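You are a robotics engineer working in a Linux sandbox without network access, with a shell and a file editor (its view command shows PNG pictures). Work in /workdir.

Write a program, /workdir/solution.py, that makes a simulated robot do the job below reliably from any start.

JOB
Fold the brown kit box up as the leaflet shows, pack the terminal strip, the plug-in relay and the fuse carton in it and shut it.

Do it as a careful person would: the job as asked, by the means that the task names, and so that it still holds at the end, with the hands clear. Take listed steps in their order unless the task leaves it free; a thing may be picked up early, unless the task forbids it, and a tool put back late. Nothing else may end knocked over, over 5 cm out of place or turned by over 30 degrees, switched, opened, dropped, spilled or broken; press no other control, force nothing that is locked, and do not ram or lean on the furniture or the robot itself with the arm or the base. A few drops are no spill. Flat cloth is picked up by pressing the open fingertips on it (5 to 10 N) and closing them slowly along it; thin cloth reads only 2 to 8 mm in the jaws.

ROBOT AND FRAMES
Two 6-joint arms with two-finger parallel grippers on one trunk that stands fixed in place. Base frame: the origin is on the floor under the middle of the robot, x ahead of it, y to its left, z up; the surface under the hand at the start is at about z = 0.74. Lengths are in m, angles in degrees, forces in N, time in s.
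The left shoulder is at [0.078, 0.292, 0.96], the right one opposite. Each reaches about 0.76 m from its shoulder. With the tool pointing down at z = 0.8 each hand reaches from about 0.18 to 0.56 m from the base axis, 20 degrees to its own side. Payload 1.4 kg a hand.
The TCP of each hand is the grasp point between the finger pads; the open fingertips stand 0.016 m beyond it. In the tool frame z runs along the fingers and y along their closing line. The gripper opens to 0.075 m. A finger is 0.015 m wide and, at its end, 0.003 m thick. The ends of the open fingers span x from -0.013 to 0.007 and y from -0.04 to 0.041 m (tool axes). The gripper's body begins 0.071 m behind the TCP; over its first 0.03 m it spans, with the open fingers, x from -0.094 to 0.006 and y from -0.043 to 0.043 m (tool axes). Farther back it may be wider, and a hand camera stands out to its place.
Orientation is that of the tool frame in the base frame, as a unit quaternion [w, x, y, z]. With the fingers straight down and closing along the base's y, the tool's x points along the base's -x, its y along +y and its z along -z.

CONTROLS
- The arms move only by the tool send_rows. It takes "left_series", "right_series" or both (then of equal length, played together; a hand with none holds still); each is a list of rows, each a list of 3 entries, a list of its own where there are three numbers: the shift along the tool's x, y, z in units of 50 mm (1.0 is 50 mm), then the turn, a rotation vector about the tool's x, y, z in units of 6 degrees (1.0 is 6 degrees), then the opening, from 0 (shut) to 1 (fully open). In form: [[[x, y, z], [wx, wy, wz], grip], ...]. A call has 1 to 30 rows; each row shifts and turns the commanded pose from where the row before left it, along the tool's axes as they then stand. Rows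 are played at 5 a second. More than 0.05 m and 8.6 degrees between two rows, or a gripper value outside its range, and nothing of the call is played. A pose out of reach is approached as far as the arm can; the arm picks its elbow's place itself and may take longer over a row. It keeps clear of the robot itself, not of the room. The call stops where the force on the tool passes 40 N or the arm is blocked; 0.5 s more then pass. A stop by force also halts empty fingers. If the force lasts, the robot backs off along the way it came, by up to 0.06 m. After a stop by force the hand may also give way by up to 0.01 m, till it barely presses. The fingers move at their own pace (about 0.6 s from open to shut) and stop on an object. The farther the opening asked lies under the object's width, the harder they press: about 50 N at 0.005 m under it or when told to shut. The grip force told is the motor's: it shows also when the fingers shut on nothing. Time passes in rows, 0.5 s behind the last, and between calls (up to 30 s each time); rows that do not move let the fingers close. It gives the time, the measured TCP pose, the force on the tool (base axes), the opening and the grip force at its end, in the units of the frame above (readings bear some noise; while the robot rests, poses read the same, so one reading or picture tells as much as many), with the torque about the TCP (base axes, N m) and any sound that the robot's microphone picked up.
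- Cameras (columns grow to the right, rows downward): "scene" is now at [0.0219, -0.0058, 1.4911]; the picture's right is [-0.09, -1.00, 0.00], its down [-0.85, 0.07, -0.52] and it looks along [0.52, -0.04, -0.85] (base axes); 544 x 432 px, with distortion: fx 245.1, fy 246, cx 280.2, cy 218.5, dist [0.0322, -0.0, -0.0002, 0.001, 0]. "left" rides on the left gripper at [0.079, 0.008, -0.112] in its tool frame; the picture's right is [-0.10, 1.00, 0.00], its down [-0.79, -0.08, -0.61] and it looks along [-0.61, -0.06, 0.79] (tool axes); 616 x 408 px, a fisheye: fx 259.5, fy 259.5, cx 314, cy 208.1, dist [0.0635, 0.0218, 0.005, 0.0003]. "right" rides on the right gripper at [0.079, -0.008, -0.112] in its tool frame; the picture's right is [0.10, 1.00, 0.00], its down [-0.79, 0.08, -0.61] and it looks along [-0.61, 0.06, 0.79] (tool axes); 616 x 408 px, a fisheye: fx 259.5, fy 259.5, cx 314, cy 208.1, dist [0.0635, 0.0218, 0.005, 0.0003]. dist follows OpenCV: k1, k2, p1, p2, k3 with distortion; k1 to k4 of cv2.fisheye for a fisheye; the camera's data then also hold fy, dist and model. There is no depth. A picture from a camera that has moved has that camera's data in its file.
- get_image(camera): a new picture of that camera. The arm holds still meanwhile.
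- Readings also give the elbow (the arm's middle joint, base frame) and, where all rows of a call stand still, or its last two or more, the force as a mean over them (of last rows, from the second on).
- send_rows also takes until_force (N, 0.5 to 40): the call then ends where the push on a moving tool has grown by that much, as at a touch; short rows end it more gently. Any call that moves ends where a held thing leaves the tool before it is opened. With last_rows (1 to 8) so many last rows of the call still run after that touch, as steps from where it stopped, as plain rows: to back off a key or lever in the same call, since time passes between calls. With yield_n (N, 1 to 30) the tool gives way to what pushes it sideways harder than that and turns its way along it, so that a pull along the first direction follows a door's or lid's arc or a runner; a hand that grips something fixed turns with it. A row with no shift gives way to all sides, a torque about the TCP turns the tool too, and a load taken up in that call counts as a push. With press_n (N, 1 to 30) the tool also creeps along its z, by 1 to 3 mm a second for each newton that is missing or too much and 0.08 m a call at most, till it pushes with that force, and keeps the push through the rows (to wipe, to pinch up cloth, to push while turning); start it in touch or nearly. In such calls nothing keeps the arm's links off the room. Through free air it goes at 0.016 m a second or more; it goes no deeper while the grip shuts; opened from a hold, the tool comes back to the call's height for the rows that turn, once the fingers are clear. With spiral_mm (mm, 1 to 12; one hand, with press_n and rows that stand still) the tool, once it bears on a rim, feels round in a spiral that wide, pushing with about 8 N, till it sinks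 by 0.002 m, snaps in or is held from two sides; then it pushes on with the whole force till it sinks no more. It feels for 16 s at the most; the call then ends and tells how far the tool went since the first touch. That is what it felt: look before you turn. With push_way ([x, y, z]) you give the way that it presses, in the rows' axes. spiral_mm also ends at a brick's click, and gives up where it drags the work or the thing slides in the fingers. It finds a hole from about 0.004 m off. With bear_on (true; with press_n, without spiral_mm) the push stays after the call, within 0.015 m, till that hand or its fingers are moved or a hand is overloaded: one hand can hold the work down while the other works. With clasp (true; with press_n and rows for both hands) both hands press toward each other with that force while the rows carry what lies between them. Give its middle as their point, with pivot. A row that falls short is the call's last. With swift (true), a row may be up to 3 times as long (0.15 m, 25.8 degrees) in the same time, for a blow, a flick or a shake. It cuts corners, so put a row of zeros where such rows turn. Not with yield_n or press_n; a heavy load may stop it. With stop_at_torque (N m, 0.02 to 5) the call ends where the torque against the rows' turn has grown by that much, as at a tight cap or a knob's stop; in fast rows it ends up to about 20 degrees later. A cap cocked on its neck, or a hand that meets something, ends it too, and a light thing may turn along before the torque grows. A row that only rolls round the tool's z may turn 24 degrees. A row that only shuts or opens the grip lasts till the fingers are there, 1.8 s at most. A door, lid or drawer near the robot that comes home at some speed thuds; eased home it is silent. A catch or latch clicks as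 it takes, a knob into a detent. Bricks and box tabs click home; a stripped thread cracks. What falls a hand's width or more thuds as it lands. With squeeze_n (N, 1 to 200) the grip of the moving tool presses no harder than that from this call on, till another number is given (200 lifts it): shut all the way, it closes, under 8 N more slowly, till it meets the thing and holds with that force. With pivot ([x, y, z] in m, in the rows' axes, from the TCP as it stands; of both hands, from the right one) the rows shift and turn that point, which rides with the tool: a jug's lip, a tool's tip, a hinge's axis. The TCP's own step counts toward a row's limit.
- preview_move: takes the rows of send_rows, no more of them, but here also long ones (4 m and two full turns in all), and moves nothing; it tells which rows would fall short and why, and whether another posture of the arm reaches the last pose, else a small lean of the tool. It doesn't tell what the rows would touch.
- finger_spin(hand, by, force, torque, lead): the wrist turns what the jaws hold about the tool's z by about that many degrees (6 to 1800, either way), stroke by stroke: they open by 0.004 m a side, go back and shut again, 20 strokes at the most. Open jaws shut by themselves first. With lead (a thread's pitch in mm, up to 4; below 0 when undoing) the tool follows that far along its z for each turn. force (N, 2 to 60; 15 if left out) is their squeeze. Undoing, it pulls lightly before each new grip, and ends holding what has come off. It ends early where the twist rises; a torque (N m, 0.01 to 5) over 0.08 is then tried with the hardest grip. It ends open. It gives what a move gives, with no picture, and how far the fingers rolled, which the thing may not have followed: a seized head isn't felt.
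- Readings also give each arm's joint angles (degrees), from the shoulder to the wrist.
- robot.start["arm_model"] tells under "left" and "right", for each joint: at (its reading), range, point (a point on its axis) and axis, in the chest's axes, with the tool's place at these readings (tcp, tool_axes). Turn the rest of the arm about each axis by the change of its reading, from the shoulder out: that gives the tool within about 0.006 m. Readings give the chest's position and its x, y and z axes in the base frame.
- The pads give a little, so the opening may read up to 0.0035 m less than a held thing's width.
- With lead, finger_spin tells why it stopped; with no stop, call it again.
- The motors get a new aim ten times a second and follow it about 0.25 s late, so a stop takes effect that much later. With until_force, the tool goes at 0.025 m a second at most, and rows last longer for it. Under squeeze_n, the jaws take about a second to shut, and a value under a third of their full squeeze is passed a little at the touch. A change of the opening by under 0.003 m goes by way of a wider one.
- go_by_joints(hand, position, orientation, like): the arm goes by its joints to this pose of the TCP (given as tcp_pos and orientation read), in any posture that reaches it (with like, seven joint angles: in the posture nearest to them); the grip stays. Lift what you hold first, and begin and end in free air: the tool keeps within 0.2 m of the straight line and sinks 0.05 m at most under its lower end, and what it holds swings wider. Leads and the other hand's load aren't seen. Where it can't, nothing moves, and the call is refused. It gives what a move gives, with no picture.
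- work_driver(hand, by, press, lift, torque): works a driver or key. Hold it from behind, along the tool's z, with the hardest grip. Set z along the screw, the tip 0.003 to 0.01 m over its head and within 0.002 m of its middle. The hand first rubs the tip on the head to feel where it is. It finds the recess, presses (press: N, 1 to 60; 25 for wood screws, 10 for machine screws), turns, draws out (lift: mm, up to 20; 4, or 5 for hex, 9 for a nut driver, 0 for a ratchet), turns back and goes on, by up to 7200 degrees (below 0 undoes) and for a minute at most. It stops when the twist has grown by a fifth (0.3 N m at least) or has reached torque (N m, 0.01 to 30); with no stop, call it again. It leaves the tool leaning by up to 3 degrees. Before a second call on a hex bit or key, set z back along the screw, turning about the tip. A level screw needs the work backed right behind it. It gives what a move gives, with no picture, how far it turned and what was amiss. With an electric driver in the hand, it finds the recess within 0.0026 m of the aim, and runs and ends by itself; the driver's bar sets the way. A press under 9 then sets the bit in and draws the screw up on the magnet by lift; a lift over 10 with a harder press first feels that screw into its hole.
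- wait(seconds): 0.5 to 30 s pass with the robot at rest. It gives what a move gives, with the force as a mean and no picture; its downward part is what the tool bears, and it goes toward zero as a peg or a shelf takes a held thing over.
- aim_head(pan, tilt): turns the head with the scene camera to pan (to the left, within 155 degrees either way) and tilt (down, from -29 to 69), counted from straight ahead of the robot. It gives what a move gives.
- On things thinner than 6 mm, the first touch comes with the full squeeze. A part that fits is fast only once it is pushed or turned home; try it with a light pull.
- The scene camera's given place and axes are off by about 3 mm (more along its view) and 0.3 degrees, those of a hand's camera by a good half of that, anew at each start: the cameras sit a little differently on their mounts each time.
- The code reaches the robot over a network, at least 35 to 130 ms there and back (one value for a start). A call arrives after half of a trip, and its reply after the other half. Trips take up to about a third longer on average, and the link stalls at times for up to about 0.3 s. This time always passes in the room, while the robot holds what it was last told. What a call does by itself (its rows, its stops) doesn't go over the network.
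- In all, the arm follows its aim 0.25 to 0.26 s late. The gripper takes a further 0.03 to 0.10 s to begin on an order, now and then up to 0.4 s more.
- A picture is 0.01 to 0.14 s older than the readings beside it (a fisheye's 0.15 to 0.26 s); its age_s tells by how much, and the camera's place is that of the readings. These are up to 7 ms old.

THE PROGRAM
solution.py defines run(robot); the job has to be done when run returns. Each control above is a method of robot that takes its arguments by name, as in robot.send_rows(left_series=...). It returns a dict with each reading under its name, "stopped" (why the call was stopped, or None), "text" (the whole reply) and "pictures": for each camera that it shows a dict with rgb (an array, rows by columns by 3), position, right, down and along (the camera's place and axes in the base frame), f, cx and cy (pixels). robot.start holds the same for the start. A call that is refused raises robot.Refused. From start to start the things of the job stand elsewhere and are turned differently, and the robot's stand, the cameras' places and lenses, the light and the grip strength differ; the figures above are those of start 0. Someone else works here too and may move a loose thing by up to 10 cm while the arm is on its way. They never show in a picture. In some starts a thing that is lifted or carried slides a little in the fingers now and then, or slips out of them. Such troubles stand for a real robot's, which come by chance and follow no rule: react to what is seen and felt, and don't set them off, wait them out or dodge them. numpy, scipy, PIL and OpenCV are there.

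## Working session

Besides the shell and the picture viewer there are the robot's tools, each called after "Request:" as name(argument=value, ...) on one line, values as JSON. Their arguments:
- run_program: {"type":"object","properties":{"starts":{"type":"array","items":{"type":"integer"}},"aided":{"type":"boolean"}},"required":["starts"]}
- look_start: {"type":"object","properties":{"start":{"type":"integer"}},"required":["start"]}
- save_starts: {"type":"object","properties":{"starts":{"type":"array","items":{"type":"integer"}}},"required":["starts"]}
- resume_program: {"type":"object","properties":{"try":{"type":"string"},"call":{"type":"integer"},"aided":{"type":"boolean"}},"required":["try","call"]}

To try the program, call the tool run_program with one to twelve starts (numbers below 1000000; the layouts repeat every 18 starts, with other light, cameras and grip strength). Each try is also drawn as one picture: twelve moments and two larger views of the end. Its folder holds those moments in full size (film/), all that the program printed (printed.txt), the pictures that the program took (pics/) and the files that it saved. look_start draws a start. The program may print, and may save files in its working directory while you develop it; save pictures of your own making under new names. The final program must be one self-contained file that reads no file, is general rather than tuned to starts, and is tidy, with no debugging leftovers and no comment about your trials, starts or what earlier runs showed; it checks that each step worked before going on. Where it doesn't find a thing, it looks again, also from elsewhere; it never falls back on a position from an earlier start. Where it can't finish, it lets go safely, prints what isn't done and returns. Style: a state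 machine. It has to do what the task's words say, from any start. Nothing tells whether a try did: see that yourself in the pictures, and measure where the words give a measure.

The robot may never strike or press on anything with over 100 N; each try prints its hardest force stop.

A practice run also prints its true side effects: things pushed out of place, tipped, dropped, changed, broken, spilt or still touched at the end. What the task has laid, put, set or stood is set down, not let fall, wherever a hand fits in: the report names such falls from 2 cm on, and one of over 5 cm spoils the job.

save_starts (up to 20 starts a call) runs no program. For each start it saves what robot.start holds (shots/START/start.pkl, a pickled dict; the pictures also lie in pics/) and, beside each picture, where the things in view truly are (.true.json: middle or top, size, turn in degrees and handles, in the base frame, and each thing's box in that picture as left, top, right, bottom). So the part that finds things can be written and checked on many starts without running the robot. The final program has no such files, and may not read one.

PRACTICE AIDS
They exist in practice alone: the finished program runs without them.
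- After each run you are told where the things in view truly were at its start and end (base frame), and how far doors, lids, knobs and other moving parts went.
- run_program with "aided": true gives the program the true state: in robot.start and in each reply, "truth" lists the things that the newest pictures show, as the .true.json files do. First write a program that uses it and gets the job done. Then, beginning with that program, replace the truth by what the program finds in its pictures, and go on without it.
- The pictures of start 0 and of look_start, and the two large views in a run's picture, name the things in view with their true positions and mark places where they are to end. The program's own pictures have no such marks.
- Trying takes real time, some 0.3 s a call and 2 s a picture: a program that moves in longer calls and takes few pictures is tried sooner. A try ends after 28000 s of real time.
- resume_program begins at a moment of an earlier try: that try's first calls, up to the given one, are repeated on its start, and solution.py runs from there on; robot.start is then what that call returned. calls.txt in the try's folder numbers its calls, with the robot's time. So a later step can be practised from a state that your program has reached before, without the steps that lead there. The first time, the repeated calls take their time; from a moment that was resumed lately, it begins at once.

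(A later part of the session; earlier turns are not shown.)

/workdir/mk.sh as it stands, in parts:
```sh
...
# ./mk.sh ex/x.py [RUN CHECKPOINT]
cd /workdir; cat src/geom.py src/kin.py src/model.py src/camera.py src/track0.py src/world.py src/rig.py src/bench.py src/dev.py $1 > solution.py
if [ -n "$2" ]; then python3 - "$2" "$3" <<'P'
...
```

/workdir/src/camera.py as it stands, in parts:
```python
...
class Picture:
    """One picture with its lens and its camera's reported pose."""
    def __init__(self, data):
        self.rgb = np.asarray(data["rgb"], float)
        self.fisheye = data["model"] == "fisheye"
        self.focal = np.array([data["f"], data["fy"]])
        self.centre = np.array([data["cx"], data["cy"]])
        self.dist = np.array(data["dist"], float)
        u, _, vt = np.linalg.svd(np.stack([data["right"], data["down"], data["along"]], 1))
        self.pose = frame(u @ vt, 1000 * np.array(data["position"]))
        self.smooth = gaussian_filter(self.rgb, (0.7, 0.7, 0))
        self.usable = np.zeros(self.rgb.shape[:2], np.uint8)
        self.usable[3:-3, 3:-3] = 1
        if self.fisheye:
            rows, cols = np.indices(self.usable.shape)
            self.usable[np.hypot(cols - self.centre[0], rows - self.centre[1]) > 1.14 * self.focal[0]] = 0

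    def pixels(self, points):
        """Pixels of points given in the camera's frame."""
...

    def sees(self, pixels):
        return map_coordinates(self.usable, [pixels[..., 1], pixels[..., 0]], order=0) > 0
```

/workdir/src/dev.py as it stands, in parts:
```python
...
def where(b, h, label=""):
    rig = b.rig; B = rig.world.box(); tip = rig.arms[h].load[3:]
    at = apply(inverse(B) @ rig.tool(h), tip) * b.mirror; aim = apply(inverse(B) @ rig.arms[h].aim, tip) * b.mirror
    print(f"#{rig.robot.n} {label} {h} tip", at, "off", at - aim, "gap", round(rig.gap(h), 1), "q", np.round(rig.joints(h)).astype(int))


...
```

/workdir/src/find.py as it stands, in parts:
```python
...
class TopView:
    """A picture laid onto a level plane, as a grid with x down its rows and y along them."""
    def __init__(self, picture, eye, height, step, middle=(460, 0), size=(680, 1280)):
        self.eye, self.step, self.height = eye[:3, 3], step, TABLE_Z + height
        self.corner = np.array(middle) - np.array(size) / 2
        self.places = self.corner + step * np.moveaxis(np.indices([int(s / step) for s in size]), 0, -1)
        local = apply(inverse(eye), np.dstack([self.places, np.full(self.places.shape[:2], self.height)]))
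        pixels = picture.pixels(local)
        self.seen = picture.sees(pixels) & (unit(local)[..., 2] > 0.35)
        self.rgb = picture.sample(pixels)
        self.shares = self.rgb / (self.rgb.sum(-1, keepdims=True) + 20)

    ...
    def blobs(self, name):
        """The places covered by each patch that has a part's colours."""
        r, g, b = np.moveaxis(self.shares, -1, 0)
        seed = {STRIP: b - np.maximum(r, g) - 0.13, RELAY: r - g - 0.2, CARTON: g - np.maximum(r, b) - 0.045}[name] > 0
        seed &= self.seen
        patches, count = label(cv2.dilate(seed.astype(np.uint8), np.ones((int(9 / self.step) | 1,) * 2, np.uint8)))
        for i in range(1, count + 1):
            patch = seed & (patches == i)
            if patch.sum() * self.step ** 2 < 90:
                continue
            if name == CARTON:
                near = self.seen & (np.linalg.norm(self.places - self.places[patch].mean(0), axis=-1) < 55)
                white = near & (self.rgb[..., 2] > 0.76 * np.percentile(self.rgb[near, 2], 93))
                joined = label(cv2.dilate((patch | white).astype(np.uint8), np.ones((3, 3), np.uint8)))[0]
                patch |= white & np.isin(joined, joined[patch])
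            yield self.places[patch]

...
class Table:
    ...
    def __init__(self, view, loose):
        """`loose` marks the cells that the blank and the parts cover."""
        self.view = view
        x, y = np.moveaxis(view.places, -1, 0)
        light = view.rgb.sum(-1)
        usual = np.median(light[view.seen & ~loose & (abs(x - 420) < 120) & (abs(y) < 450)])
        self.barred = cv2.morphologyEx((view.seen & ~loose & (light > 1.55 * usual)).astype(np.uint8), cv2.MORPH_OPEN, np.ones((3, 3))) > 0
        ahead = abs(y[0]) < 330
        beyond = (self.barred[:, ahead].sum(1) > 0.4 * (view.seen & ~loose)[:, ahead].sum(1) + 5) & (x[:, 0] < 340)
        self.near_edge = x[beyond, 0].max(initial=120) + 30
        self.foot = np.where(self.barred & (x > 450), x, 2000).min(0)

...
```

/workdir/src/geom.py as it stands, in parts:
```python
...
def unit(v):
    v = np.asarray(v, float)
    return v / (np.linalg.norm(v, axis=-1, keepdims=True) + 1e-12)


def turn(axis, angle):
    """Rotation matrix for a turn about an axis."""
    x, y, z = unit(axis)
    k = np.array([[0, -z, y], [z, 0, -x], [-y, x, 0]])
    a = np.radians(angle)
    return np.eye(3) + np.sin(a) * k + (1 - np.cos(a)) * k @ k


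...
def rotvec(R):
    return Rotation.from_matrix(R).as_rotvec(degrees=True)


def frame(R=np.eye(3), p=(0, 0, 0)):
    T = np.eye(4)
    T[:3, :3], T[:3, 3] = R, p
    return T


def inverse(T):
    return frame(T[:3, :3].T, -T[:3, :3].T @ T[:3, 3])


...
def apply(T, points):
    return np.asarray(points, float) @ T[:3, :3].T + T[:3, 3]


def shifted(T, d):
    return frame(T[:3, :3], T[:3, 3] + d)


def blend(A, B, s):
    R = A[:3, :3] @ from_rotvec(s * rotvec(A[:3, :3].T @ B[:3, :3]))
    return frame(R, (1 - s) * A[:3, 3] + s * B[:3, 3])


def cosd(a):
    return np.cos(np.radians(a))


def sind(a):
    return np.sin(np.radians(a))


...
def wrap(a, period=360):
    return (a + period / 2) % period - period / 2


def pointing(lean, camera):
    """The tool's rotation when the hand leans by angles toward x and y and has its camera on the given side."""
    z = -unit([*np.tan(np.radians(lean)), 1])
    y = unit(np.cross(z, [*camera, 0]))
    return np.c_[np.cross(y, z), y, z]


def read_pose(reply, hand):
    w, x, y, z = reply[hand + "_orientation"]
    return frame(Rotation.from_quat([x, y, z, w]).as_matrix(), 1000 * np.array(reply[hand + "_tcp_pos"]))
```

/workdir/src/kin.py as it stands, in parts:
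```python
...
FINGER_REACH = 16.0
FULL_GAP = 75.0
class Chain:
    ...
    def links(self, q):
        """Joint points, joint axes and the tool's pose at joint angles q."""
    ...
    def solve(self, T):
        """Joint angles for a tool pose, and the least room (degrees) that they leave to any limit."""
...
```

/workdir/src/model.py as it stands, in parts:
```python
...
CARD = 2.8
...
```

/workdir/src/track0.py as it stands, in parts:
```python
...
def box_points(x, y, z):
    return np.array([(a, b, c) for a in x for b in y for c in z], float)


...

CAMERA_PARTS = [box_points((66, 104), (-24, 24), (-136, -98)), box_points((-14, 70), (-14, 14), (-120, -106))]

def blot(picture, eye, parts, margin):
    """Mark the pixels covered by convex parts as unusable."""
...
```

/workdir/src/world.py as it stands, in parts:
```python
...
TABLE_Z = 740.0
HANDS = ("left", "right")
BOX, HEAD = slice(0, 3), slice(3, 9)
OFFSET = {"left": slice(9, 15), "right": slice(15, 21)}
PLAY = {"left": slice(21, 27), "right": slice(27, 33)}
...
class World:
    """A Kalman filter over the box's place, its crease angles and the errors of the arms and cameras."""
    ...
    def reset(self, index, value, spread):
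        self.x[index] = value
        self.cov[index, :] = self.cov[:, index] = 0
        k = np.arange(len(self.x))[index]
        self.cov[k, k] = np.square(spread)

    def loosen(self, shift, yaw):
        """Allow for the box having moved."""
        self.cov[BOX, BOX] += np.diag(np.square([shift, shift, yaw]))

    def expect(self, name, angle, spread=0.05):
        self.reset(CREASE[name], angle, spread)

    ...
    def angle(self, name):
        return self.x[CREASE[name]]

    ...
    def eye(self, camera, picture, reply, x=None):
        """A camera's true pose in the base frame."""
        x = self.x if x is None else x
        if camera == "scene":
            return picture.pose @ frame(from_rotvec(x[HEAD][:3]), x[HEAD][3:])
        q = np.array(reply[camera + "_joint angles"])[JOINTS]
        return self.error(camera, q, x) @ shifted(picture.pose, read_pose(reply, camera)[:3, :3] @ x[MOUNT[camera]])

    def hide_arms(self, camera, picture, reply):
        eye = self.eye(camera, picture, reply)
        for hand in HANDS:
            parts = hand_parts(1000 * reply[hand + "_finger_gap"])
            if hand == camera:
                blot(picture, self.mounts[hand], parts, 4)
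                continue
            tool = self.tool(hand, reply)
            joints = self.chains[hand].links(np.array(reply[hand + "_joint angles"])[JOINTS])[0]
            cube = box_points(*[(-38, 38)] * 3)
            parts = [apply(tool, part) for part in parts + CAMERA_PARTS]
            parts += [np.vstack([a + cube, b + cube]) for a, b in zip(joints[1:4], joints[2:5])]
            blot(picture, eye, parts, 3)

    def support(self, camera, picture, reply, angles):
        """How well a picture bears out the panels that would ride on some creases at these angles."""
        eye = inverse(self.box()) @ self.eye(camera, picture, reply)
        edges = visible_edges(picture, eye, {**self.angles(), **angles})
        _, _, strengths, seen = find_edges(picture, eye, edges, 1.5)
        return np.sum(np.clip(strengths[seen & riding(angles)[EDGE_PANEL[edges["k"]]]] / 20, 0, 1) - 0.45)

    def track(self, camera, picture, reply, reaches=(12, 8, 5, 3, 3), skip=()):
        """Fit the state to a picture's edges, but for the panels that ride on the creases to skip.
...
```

View /workdir/w/m.png

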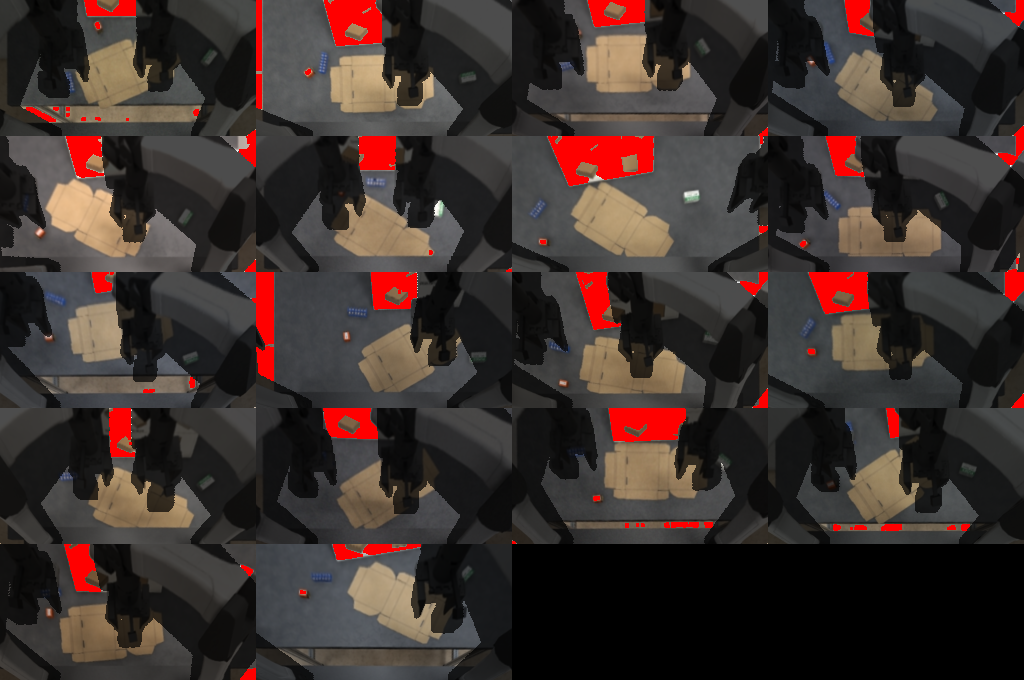

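```bash
cd /workdir; python3 - <<'E'
s=open('src/camera.py').read()
s=s.replace('''1.14 * self.focal[0]] = 0
''','''1.14 * self.focal[0]] = 0
        self.framed = self.usable.copy()
''').replace('''    def sees(self, pixels):
        return map_coordinates(self.usable, [pixels[..., 1], pixels[..., 0]], order=0) > 0
''','''    def sees(self, pixels, past_arms=False):
        mask = self.framed if past_arms else self.usable
        return map_coordinates(mask, [pixels[..., 1], pixels[..., 0]], order=0) > 0
''')
open('src/camera.py','w').write(s)
s=open('src/find.py').read()
s=s.replace('''        self.seen = picture.sees(pixels) & (unit(local)[..., 2] > 0.35)
''','''        self.framed = picture.sees(pixels, past_arms=True) & (unit(local)[..., 2] > 0.35)
        self.seen = self.framed & picture.sees(pixels)
''').replace("seed &= self.seen","seed &= self.framed").replace("near = self.seen & (np","near = self.framed & (np")
s=s.replace('''        usual = np.median(light[view.seen & ~loose & (abs(x - 420) < 120) & (abs(y) < 450)])
        self.barred = cv2.morphologyEx((view.seen & ~loose & (light > 1.55 * usual)).astype(np.uint8), cv2.MORPH_OPEN, np.ones((3, 3))) > 0
''','''        brown = view.shares[..., 0] - view.shares[..., 2]
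        middle = view.seen & ~loose & (abs(x - 420) < 120) & (abs(y) < 450)
        other = (light > 1.6 * np.median(light[middle])) | (brown > np.median(brown[middle]) + 0.045)
        self.barred = cv2.morphologyEx((view.seen & ~loose & other).astype(np.uint8), cv2.MORPH_OPEN, np.ones((3, 3))) > 0
''').replace("self.barred & (x > 450)","self.barred & (x > 480) & (abs(y) < 450)")
open('src/find.py','w').write(s)
s=open('src/track0.py').read()
s=s.replace('''CAMERA_PARTS =''','''TRUNK_FRONT, TRUNK_TOP = 150.0, 880.0
TRUNK = box_points((0, TRUNK_FRONT + 8), (-400, 400), (TRUNK_TOP - 100, TRUNK_TOP))
CAMERA_PARTS =''')
open('src/track0.py','w').write(s)
s=open('src/world.py').read()
s=s.replace('''        eye = self.eye(camera, picture, reply)
        for hand in HANDS:''','''        eye = self.eye(camera, picture, reply)
        blot(picture, eye, [TRUNK], 1)
        for hand in HANDS:''').replace("cube = box_points(*[(-38, 38)] * 3)","cube = box_points(*[(-30, 30)] * 3)")
open('src/world.py','w').write(s)
E
cat > src/rig.py <<'E'
# ---------------------------------------------------------------- moving the arms

STIFFNESS = np.radians([80, 80, 80, 10, 10, 10])  # N m a degree, for each joint
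NO_LOAD = np.zeros(6)
MOST_GIVE = 76.0  # a command that leads the tool by much more counts as a blocked arm
TIP = FINGER_REACH * Z
HAND_BALLS = np.array([(-37, 0, -62, 76), (90, 0, -120, 28), (-44, 0, -166, 40)])  # middles and radii, in the tool frame


class Setback(Exception):
    """A step did not go as planned."""


def load_at(force, tip=TIP):
    """A force (base axes) that the hand exerts at a point of the tool."""
    return np.r_[force, tip]


def row_count(start, end):
    step = inverse(start) @ end
    return int(1 + max(np.linalg.norm(step[:3, 3]) / 49, np.linalg.norm(rotvec(step[:3, :3])) / 8.5))


def rows_between(start, end, gap, count):
    steps = [inverse(blend(start, end, i / count)) @ blend(start, end, (i + 1) / count) for i in range(count)]
    return [[(step[:3, 3] / 50).tolist(), (rotvec(step[:3, :3]) / 6).tolist(), float(gap / FULL_GAP)] for step in steps]


class Arm:
    """What has been asked of one arm, and how far its joints trail their command either way."""

    def __init__(self, pose):
        self.command, self.aim, self.gap, self.load = pose, pose, FULL_GAP, NO_LOAD
        self.jaws, self.way = FULL_GAP, np.zeros(6)
        self.drag = np.array([0.35, 0.65, 0.5, 0.5, 0.45, 0.42]) * [[1], [1]]


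class Rig:
    """The robot, driven in true poses of the base frame, with the joints' give and friction allowed for.
    A path is a list of keys, and a key is a pose, a gap and a load."""

    def __init__(self, robot):
        self.robot, self.reply = robot, robot.start
        self.world = World(robot.start)
        self.arms = {hand: Arm(read_pose(robot.start, hand)) for hand in HANDS}
        self.clicks = 0

    def tool(self, hand):
        return self.world.tool(hand, self.reply)

    def gap(self, hand):
        return 1000 * self.reply[hand + "_finger_gap"]

    def joints(self, hand):
        return self.world.chains[hand].solve(read_pose(self.reply, hand))[0]

    def joints_for(self, hand, pose):
        """The joint readings at which the tool truly has this pose."""
        return self.world.chains[hand].solve(pose)[0] - self.world.x[OFFSET[hand]] - self.world.x[PLAY[hand]]

    def ease(self, hand, pose):
        """The least room that a pose leaves: to a joint's limit, to the stretched arm and to the trunk."""
        q, room = self.world.chains[hand].solve(pose)
        balls = apply(pose, HAND_BALLS[:, :3])
        trunk = np.hypot(np.maximum(balls[:, 0] - TRUNK_FRONT, 0), np.maximum(balls[:, 2] - TRUNK_TOP, 0)) - HAND_BALLS[:, 3]
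        return min(room, q[2] - 35, trunk.min() / 2)

    def commands(self, hand, path):
        """The commanded poses and openings that take a hand along a path."""
        arm, chain = self.arms[hand], self.world.chains[hand]
        commands, last = [], self.joints(hand)
        for pose, gap, load in path:
            q = self.joints_for(hand, pose)
            moves = abs(q - last) > 0.08
            arm.way, last = np.where(moves, np.sign(q - last), arm.way), np.where(moves, q, last)
            points, axes, tool = chain.links(q)
            give = np.cross(axes, apply(tool, load[3:]) - points) @ load[:3] / 1000 / STIFFNESS
            give /= max(1, np.linalg.norm(chain.links(q + give)[2][:3, 3] - tool[:3, 3]) / MOST_GIVE)
            q = np.clip(q + give + np.where(arm.way > 0, arm.drag[0], -arm.drag[1]), *(chain.limits + [0.5, -0.5]).T)
            # The gripper opens on its way to a change of under 3 mm, so none is asked of it.
            gap = path[-1][1] if abs(gap - path[-1][1]) <= 3.2 else gap
            arm.jaws = gap if abs(gap - arm.jaws) > 3.2 or gap in (0, FULL_GAP) else arm.jaws
            commands.append((chain.links(q)[2], arm.jaws))
        arm.aim, arm.gap, arm.load = path[-1]
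        return commands

    def note(self, reply):
        self.reply = reply
        self.clicks += str(reply.get("heard")).count("click")

    def play(self, paths, rest=0, carrying=False, **options):
        """Move hands along their paths together. Card that shifts in the jaws ends a call, which is then taken up again."""
        commands = {hand: self.commands(hand, path) for hand, path in paths.items()}
        count, done = max(map(len, commands.values())) + rest, 0
        while done < count:
            series, reached = {hand + "_series": [] for hand in paths}, []
            while done < count and len(reached) < 26:
                goals = {hand: commands[hand][min(done, len(commands[hand]) - 1)] for hand in paths}
                parts = max(row_count(self.arms[hand].command, goals[hand][0]) for hand in paths)
                for hand, (pose, gap) in goals.items():
                    series[hand + "_series"] += rows_between(self.arms[hand].command, pose, gap, parts)
                    self.arms[hand].command = pose
                done += 1
                reached += [done] * parts
            self.note(self.robot.send_rows(**series, **options))
            stop = self.reply["stopped"]
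            if stop or "out of reach" in self.reply["text"]:
                for hand in paths:
                    self.arms[hand].command = read_pose(self.reply, hand)
                row = re.search(r"row (\d+).*held thing left", stop or "")
                if carrying or not row:
                    for hand in paths:
                        self.arms[hand].aim, self.arms[hand].load = self.tool(hand), NO_LOAD
                    raise Setback(stop or "a pose is out of reach")
                done = min(reached[min(int(row[1]), len(reached)) - 1], count - 1)

    def route(self, hand, poses, gap, pace=40.0):
        """A path through free air: the fingertips go straight, and the wrist turns within its limits."""
        chain, last, path = self.world.chains[hand], self.arms[hand].aim, []
        for pose in poses:
            q0, q1, a, b = chain.solve(last)[0], chain.solve(pose)[0], apply(last, TIP), apply(pose, TIP)
            count = int(1 + max(np.linalg.norm(b - a) / pace, abs(q1 - q0)[4:].max() / 7, np.linalg.norm(pose[:3, 2] - last[:3, 2]) / 0.1))
            for s in np.arange(1, count + 1) / count:
                R = chain.links(q0 + s * (q1 - q0))[2][:3, :3]
                path.append((frame(R, a + s * (b - a) - R @ TIP), gap, NO_LOAD))
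            last = pose
        return path

    def travel(self, hand, *poses, gap=None, pace=40.0, **options):
        self.play({hand: self.route(hand, poses, self.arms[hand].gap if gap is None else gap, pace)}, **options)

    def miss(self, hand):
        """How far the fingertips are from their aim."""
        return apply(self.arms[hand].aim, TIP) - apply(self.tool(hand), TIP)

    def settle(self, hand, **options):
        """In free air, work off what friction leaves between the tool and its aim, and learn that friction."""
        arm = self.arms[hand]
        for _ in range(4):
            if np.linalg.norm(self.miss(hand)) < 1.2:
                break
            short = (self.joints_for(hand, arm.aim) - self.joints(hand)) * arm.way
            arm.drag = np.clip(arm.drag + 0.5 * short * [arm.way > 0, arm.way < 0], 0.1, 1.6)
            self.play({hand: [(arm.aim, arm.gap, arm.load)]}, rest=1, **options)

    def wait(self, seconds):
        self.note(self.robot.wait(seconds=seconds))

    def picture(self, camera):
        """A new picture, taken at rest, with the arms in it marked."""
        self.wait(0.5)
        picture = Picture(self.robot.get_image(camera=camera)["pictures"][camera])
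        self.world.hide_arms(camera, picture, self.reply)
        return picture

    def top_view(self, camera, picture, *grid):
        return TopView(picture, self.world.eye(camera, picture, self.reply), *grid)


E
cat > src/bench.py <<'E'
# ---------------------------------------------------------------- poses and paths at the box

TIP_HALF = np.array([5.0, 3.0])
A, V = np.eye(2)
STATION_Y = 50.0


def with_gap(key, gap):
    return key[0], gap, key[2]


def moved(key, by):
    return shifted(key[0], by), key[1], key[2]


class Bench:
    """Hand paths in work coordinates: a toward the robot, v toward the lid, z up, from the middle of the box's floor.
    The fore hand is the one at the front wall's end of the blank, the aft hand the one at the lid's end."""

    def __init__(self, rig, table):
        self.rig, self.world, self.table = rig, rig.world, table
        self.near = 1 if self.world.box()[0, 0] < 0 else -1
        self.fore, self.aft = HANDS[::self.near]
        self.own = {self.fore: -V, self.aft: V}
        self.mirror = np.array([self.near, 1, 1])
        self.outer_x = max(400.0, table.near_edge + 155)

    def station(self, x):
        """The box's place and yaw for work at this distance from the robot."""
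        return np.array([x, STATION_Y * self.near, 90 + 90 * self.near])

    def key(self, tip, lean, camera, gap=0.0, finger=(0, 0), force=(0, 0, 0)):
        """A pose, gap and load. The hand leans by angles toward a and v and has its camera on the given side.
        `tip` is the lowest point of the fingertips' middle, or of the finger on the given side."""
        R = pointing(self.mirror[:2] * lean, self.mirror[:2] * camera)
        point = np.array([0, np.sign(R[:2, 1] @ (self.mirror[:2] * finger)) * gap / 2, FINGER_REACH])
        place = self.mirror * tip + Z * (abs(R[2, :2]) @ TIP_HALF) - R @ point
        box = self.world.box()
        return box @ frame(R, place), gap, load_at(box[:3, :3] @ (self.mirror * force), point)

    def path(self, hand, keys, pace):
        arm = self.rig.arms[hand]
        last, path = (arm.aim, arm.gap, arm.load), []
        for pose, gap, load in keys:
            far = np.linalg.norm(apply(pose, load[3:]) - apply(last[0], load[3:])) / pace
            turned = np.linalg.norm(rotvec(last[0][:3, :3].T @ pose[:3, :3])) / min(7.0, 2 + pace / 2)
            count = int(np.ceil(max(far, turned, np.linalg.norm(load[:3] - last[2][:3]) / 6, 0.5)))
            for s in np.arange(1, count + 1) / count:
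                path.append((blend(last[0], pose, s), last[1] + s * (gap - last[1]), last[2] + s * (load - last[2])))
            last = (pose, gap, load)
        return path

    def go(self, hand, *keys, pace=30.0, **options):
        self.rig.play({hand: self.path(hand, keys, pace)}, **options)

    def go_both(self, keys, pace=30.0, **options):
        self.rig.play({hand: self.path(hand, keys[hand], pace) for hand in keys}, **options)

    def standby(self, hand, v=None, gap=FULL_GAP):
        """A key above the hand's own end of the blank."""
        v = (-150 if hand == self.fore else 270) if v is None else v
        return self.key((0, v, 110), 15 * self.own[hand], self.own[hand], gap)

    def stand_by(self, *hands):
        self.rig.play({hand: self.rig.route(hand, [self.standby(hand)[0]], FULL_GAP) for hand in hands or HANDS})

    def look(self, hand):
        """Bring a hand to rest and fit the box to its picture."""
        self.rig.settle(hand)
        self.world.loosen(1, 0.4)
        if self.world.track(hand, self.rig.picture(hand), self.rig.reply) < 0.3:
            raise Setback("the box is not where it was")

    def gauge(self, hand, name, low, high):
        """After a touch: find the box again, and a crease's angle within these bounds."""
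        world, picture = self.world, self.rig.picture(hand)
        world.loosen(8, 3)
        world.track(hand, picture, self.rig.reply, (20, 12, 8, 5, 3), skip=[name])
        best = max(range(low, high + 1, 2), key=lambda angle: world.support(hand, picture, self.rig.reply, {name: angle}))
        world.expect(name, best, 2)
        world.track(hand, picture, self.rig.reply, (4, 3, 3))
        return world.angle(name)

    def find_again(self, hand):
        """After a touch that may have moved the box."""
        self.world.loosen(10, 3)
        if self.world.track(hand, self.rig.picture(hand), self.rig.reply, (24, 16, 10, 6, 4, 3, 3)) < 0.3:
            raise Setback("the box is not where it was")

    def shift(self, goal, pins=None):
        """Slide the box to a place and yaw under the shut fingers of both hands. A pin is a place on the card and
        the side of the hand's camera."""
        pins = pins or {self.fore: ((0, -20), unit(0.7 * A - V)), self.aft: ((0, 206), unit(0.7 * A + V))}
        end = frame(turn(Z, goal[2]), (*goal[:2], TABLE_Z))

        def keys(box, *heights, force=0):
            move = box @ inverse(self.world.box())
            drag = lambda at: unit(apply(end, self.mirror * [*at, 0]) - apply(self.world.box(), self.mirror * [*at, 0]))
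            return {hand: [(move @ self.key((*at, z), 10 * self.own[hand], camera)[0], 0, load_at(force * (0.5 * drag(at) - Z)))
                           for z in heights] for hand, (at, camera) in pins.items()}

        self.rig.play({hand: self.rig.route(hand, [above[0][0]], 0) for hand, above in keys(self.world.box(), 90).items()})
        self.look(self.aft)
        start = self.world.box()
        self.go_both(keys(start, 10))
        self.go_both(keys(start, 2), pace=4)
        self.go_both(keys(blend(start, end, 0.03), CARD, force=6), pace=4)
        steps = [keys(blend(start, end, s), CARD, force=6) for s in (0.25, 0.5, 0.75, 1)]
        self.go_both({hand: [step[hand][0] for step in steps] for hand in HANDS}, pace=8)
        self.go_both(keys(end, CARD, 90))
        self.world.reset(BOX, goal, [6, 6, 3])
        self.stand_by()
        self.find_again(self.fore)

    def stands_at(self, x):
        off = self.world.x[BOX] - self.station(x)
        return abs(off[0]) < 12 and abs(off[1]) < 20 and abs(wrap(off[2])) < 5

    def take_station(self, x):
        for _ in range(3):
            if self.stands_at(x):
                return
            self.shift(self.station(x))
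        raise Setback("the box does not slide to its place")


class Hinge:
    """Keys for a hand whose jaws lie across a crease: x runs from the crease inward, and a positive lean is inward.
    The tilt is along the crease, toward the camera's side."""

    def __init__(self, bench, origin, inward, camera, tilt=0):
        self.bench, self.origin, self.inward, self.camera, self.tilt = bench, np.array(origin), inward, camera, tilt

    def key(self, side, x, z, lean, gap, push=0.0, lift=0.0):
        along = np.degrees(np.arctan2(sind(self.tilt), cosd(self.tilt) * cosd(lean)))
        return self.bench.key((*(self.origin + x * self.inward), z), lean * self.inward + along * self.camera,
                              self.camera, gap, side * self.inward, (*(push * self.inward), lift))

    def outer(self, *place):
        return self.key(-1, *place)

    def inner(self, *place):
        return self.key(1, *place)


E
python3 w/it2.py | cut -c1-200
```

```text
 0 m 0.49 sh 0.95 err [-2.2  5.6] -0.1 t 1.3 | 0.14 [18. 11.] 27 | -- | 0.91 [2. 6.] -1 edge 305.0 foot 630.0
 1 m 0.59 sh 1.00 err [-0.5  2.3] 0.4 t 1.2 | 0.50 [-6.  8.] 12 | 0.26 [-11.   3.] 2 | 0.95 [ 5. -1.] 1 edge 150.0 foot 570.0
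 2 m 0.57 sh 0.99 err [ 0.9 -1.9] -0.4 t 1.4 | -- | -- | 0.91 [ 8. -6.] -3 edge 260.0 foot 605.0
 3 m 0.62 sh 1.00 err [3.8 1.4] -0.4 t 1.5 | 0.86 [5. 1.] 1 | 0.10 [-11. -10.] 6 | -- edge 150.0 foot 485.0
 4 m 0.61 sh 1.00 err [ 2.6 -2.4] -0.2 t 1.4 | -- | 0.27 [ -4. -14.] 6 | 0.92 [ 3. -5.] 3 edge 150.0 foot 595.0
 5 m 0.57 sh 1.00 err [ 6.6 -0.3] 0.2 t 1.3 | -- | 0.08 [-10. -11.] -27 | 0.93 [ 9. -5.] 3 edge 150.0 foot 630.0
 6 m 0.81 sh 1.00 err [5.9 0.5] -0.6 t 1.5 | 0.03 [-8. 19.] 89 | 0.06 [-5. 12.] -23 | 0.95 [ 6. -2.] 0 edge 150.0 foot 550.0
 7 m 0.60 sh 1.00 err [ 2.6 -2.1] 0.3 t 1.2 | 0.78 [ 2. -1.] -3 | 0.25 [-8. -4.] -64 | 0.92 [ 7. -3.] 1 edge 150.0 foot 595.0
 8 m 0.46 sh 1.00 err [3.5 3.3] 0.5 t 1.2 | 0.67 [4. 0.] -9 | 0.12 [-10.   8.] -55 | 0.73 [ 9. -4.] 5 edge 310.0 foot 485.0
 9 m 0.61 sh 0.99 err [ 4. -2.] -0.3 t 1.2 | 0.70 [ 4. -3.] -10 | 0.36 [-5. -7.] 15 | 0.88 [ 8. -7.] 4 edge 150.0 foot 615.0
10 m 0.62 sh 1.00 err [0.8 3.8] 0.1 t 1.4 | 0.22 [ 9. 34.] -31 | 0.39 [-9. -5.] -18 | 0.52 [ 3. 14.] -24 edge 150.0 foot 515.0
11 m 0.50 sh 1.00 err [ 1.7 -3.5] 0.4 t 1.4 | 0.11 [ -2. -25.] 36 | 0.16 [ -8. -15.] -41 | -- edge 150.0 foot 590.0
12 m 0.51 sh 0.97 err [12.1  0.6] -0.1 t 1.2 | 0.05 [12. 41.] -56 | -- | 0.92 [12. -3.] -1 edge 150.0 foot 555.0
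13 m 0.47 sh 1.00 err [3.1 4.3] -0.1 t 1.3 | -- | -- | -- edge 150.0 foot 645.0
14 m 0.71 sh 1.00 err [7.  9.3] 0.7 t 1.2 | 0.14 [11. 21.] -41 | 0.14 [-6. 12.] -60 | 0.88 [14.  0.] 1 edge 265.0 foot 630.0
15 m 0.52 sh 0.95 err [-5.6 -3.2] -0.0 t 1.3 | 0.25 [34.  7.] 7 | 0.24 [-16.   1.] -67 | 0.89 [-1. -8.] 4 edge 250.0 foot 650.0
16 m 0.64 sh 1.00 err [-0.4 -1.3] -0.2 t 1.3 | -- | 0.46 [-11.  -6.] -62 | -- edge 150.0 foot 560.0
17 m 0.66 sh 1.00 err [0.7 1.4] -0.3 t 1.8 | 0.59 [ 5. -1.] -14 | 0.09 [-6. 10.] -42 | 0.66 [ 12. -14.] 4 edge 305.0 foot 525.0
```

```bash
cd /workdir; ls; ls src ex old w; wc -l src/*.py ex/lib2.py; cat mk.sh
```

```text
ex
mk.sh
old
pics
runs
shots
solution.py
src
start0
w
ex:
cur.py
e1.py
e10.py
e11.py
e11b.py
e12.py
e13.py
e14.py
e15.py
e2.py
e3.py
e4.py
e5.py
e6.py
e7.py
e8.py
e9.py
lib1.py
lib2.py

old:
lib2.py
src6

src:
bench.py
camera.py
dev.py
find.py
geom.py
head.py
kin.py
model.py
rig.py
track0.py
world.py

w:
ba.py
cal1.py
cal_004.pkl
cal_exp.py
cam.py
chk.py
fing.py
hand.py
id1.py
it1.py
it2.py
kin1.py
leaf.png
lib0.py
m.png
mont.py
p1.py
p2.py
p3.py
poses.json
pr.sh
t1.py
t2.py
t3.py
t4.py
tools.py
top.py
zoom.py
  145 src/bench.py
   49 src/camera.py
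  170 src/dev.py
  120 src/find.py
   83 src/geom.py
   15 src/head.py
   58 src/kin.py
  110 src/model.py
  159 src/rig.py
   86 src/track0.py
  134 src/world.py
  210 ex/lib2.py
 1339 total
#!/bin/bash
# ./mk.sh ex/x.py [RUN CHECKPOINT]
cd /workdir; cat src/geom.py src/kin.py src/model.py src/camera.py src/track0.py src/world.py src/rig.py src/bench.py src/dev.py $1 > solution.py
if [ -n "$2" ]; then python3 - "$2" "$3" <<'P'
import sys,glob,pickle,base64,zlib,os
d=sorted(glob.glob('runs/'+sys.argv[1]+'*'))[-1];c=pickle.load(open(d+'/checks.pkl','rb'))[sys.argv[2]]
open('solution.py','a').write('\nRESUME=%r\nRESUME_AT=%r\n'%(base64.b64encode(zlib.compress(pickle.dumps(c))).decode(),sys.argv[2]))
print('resume',os.path.basename(d),'call',c['n'])
P
fi
python3 -c "import ast;ast.parse(open('solution.py').read())"
```

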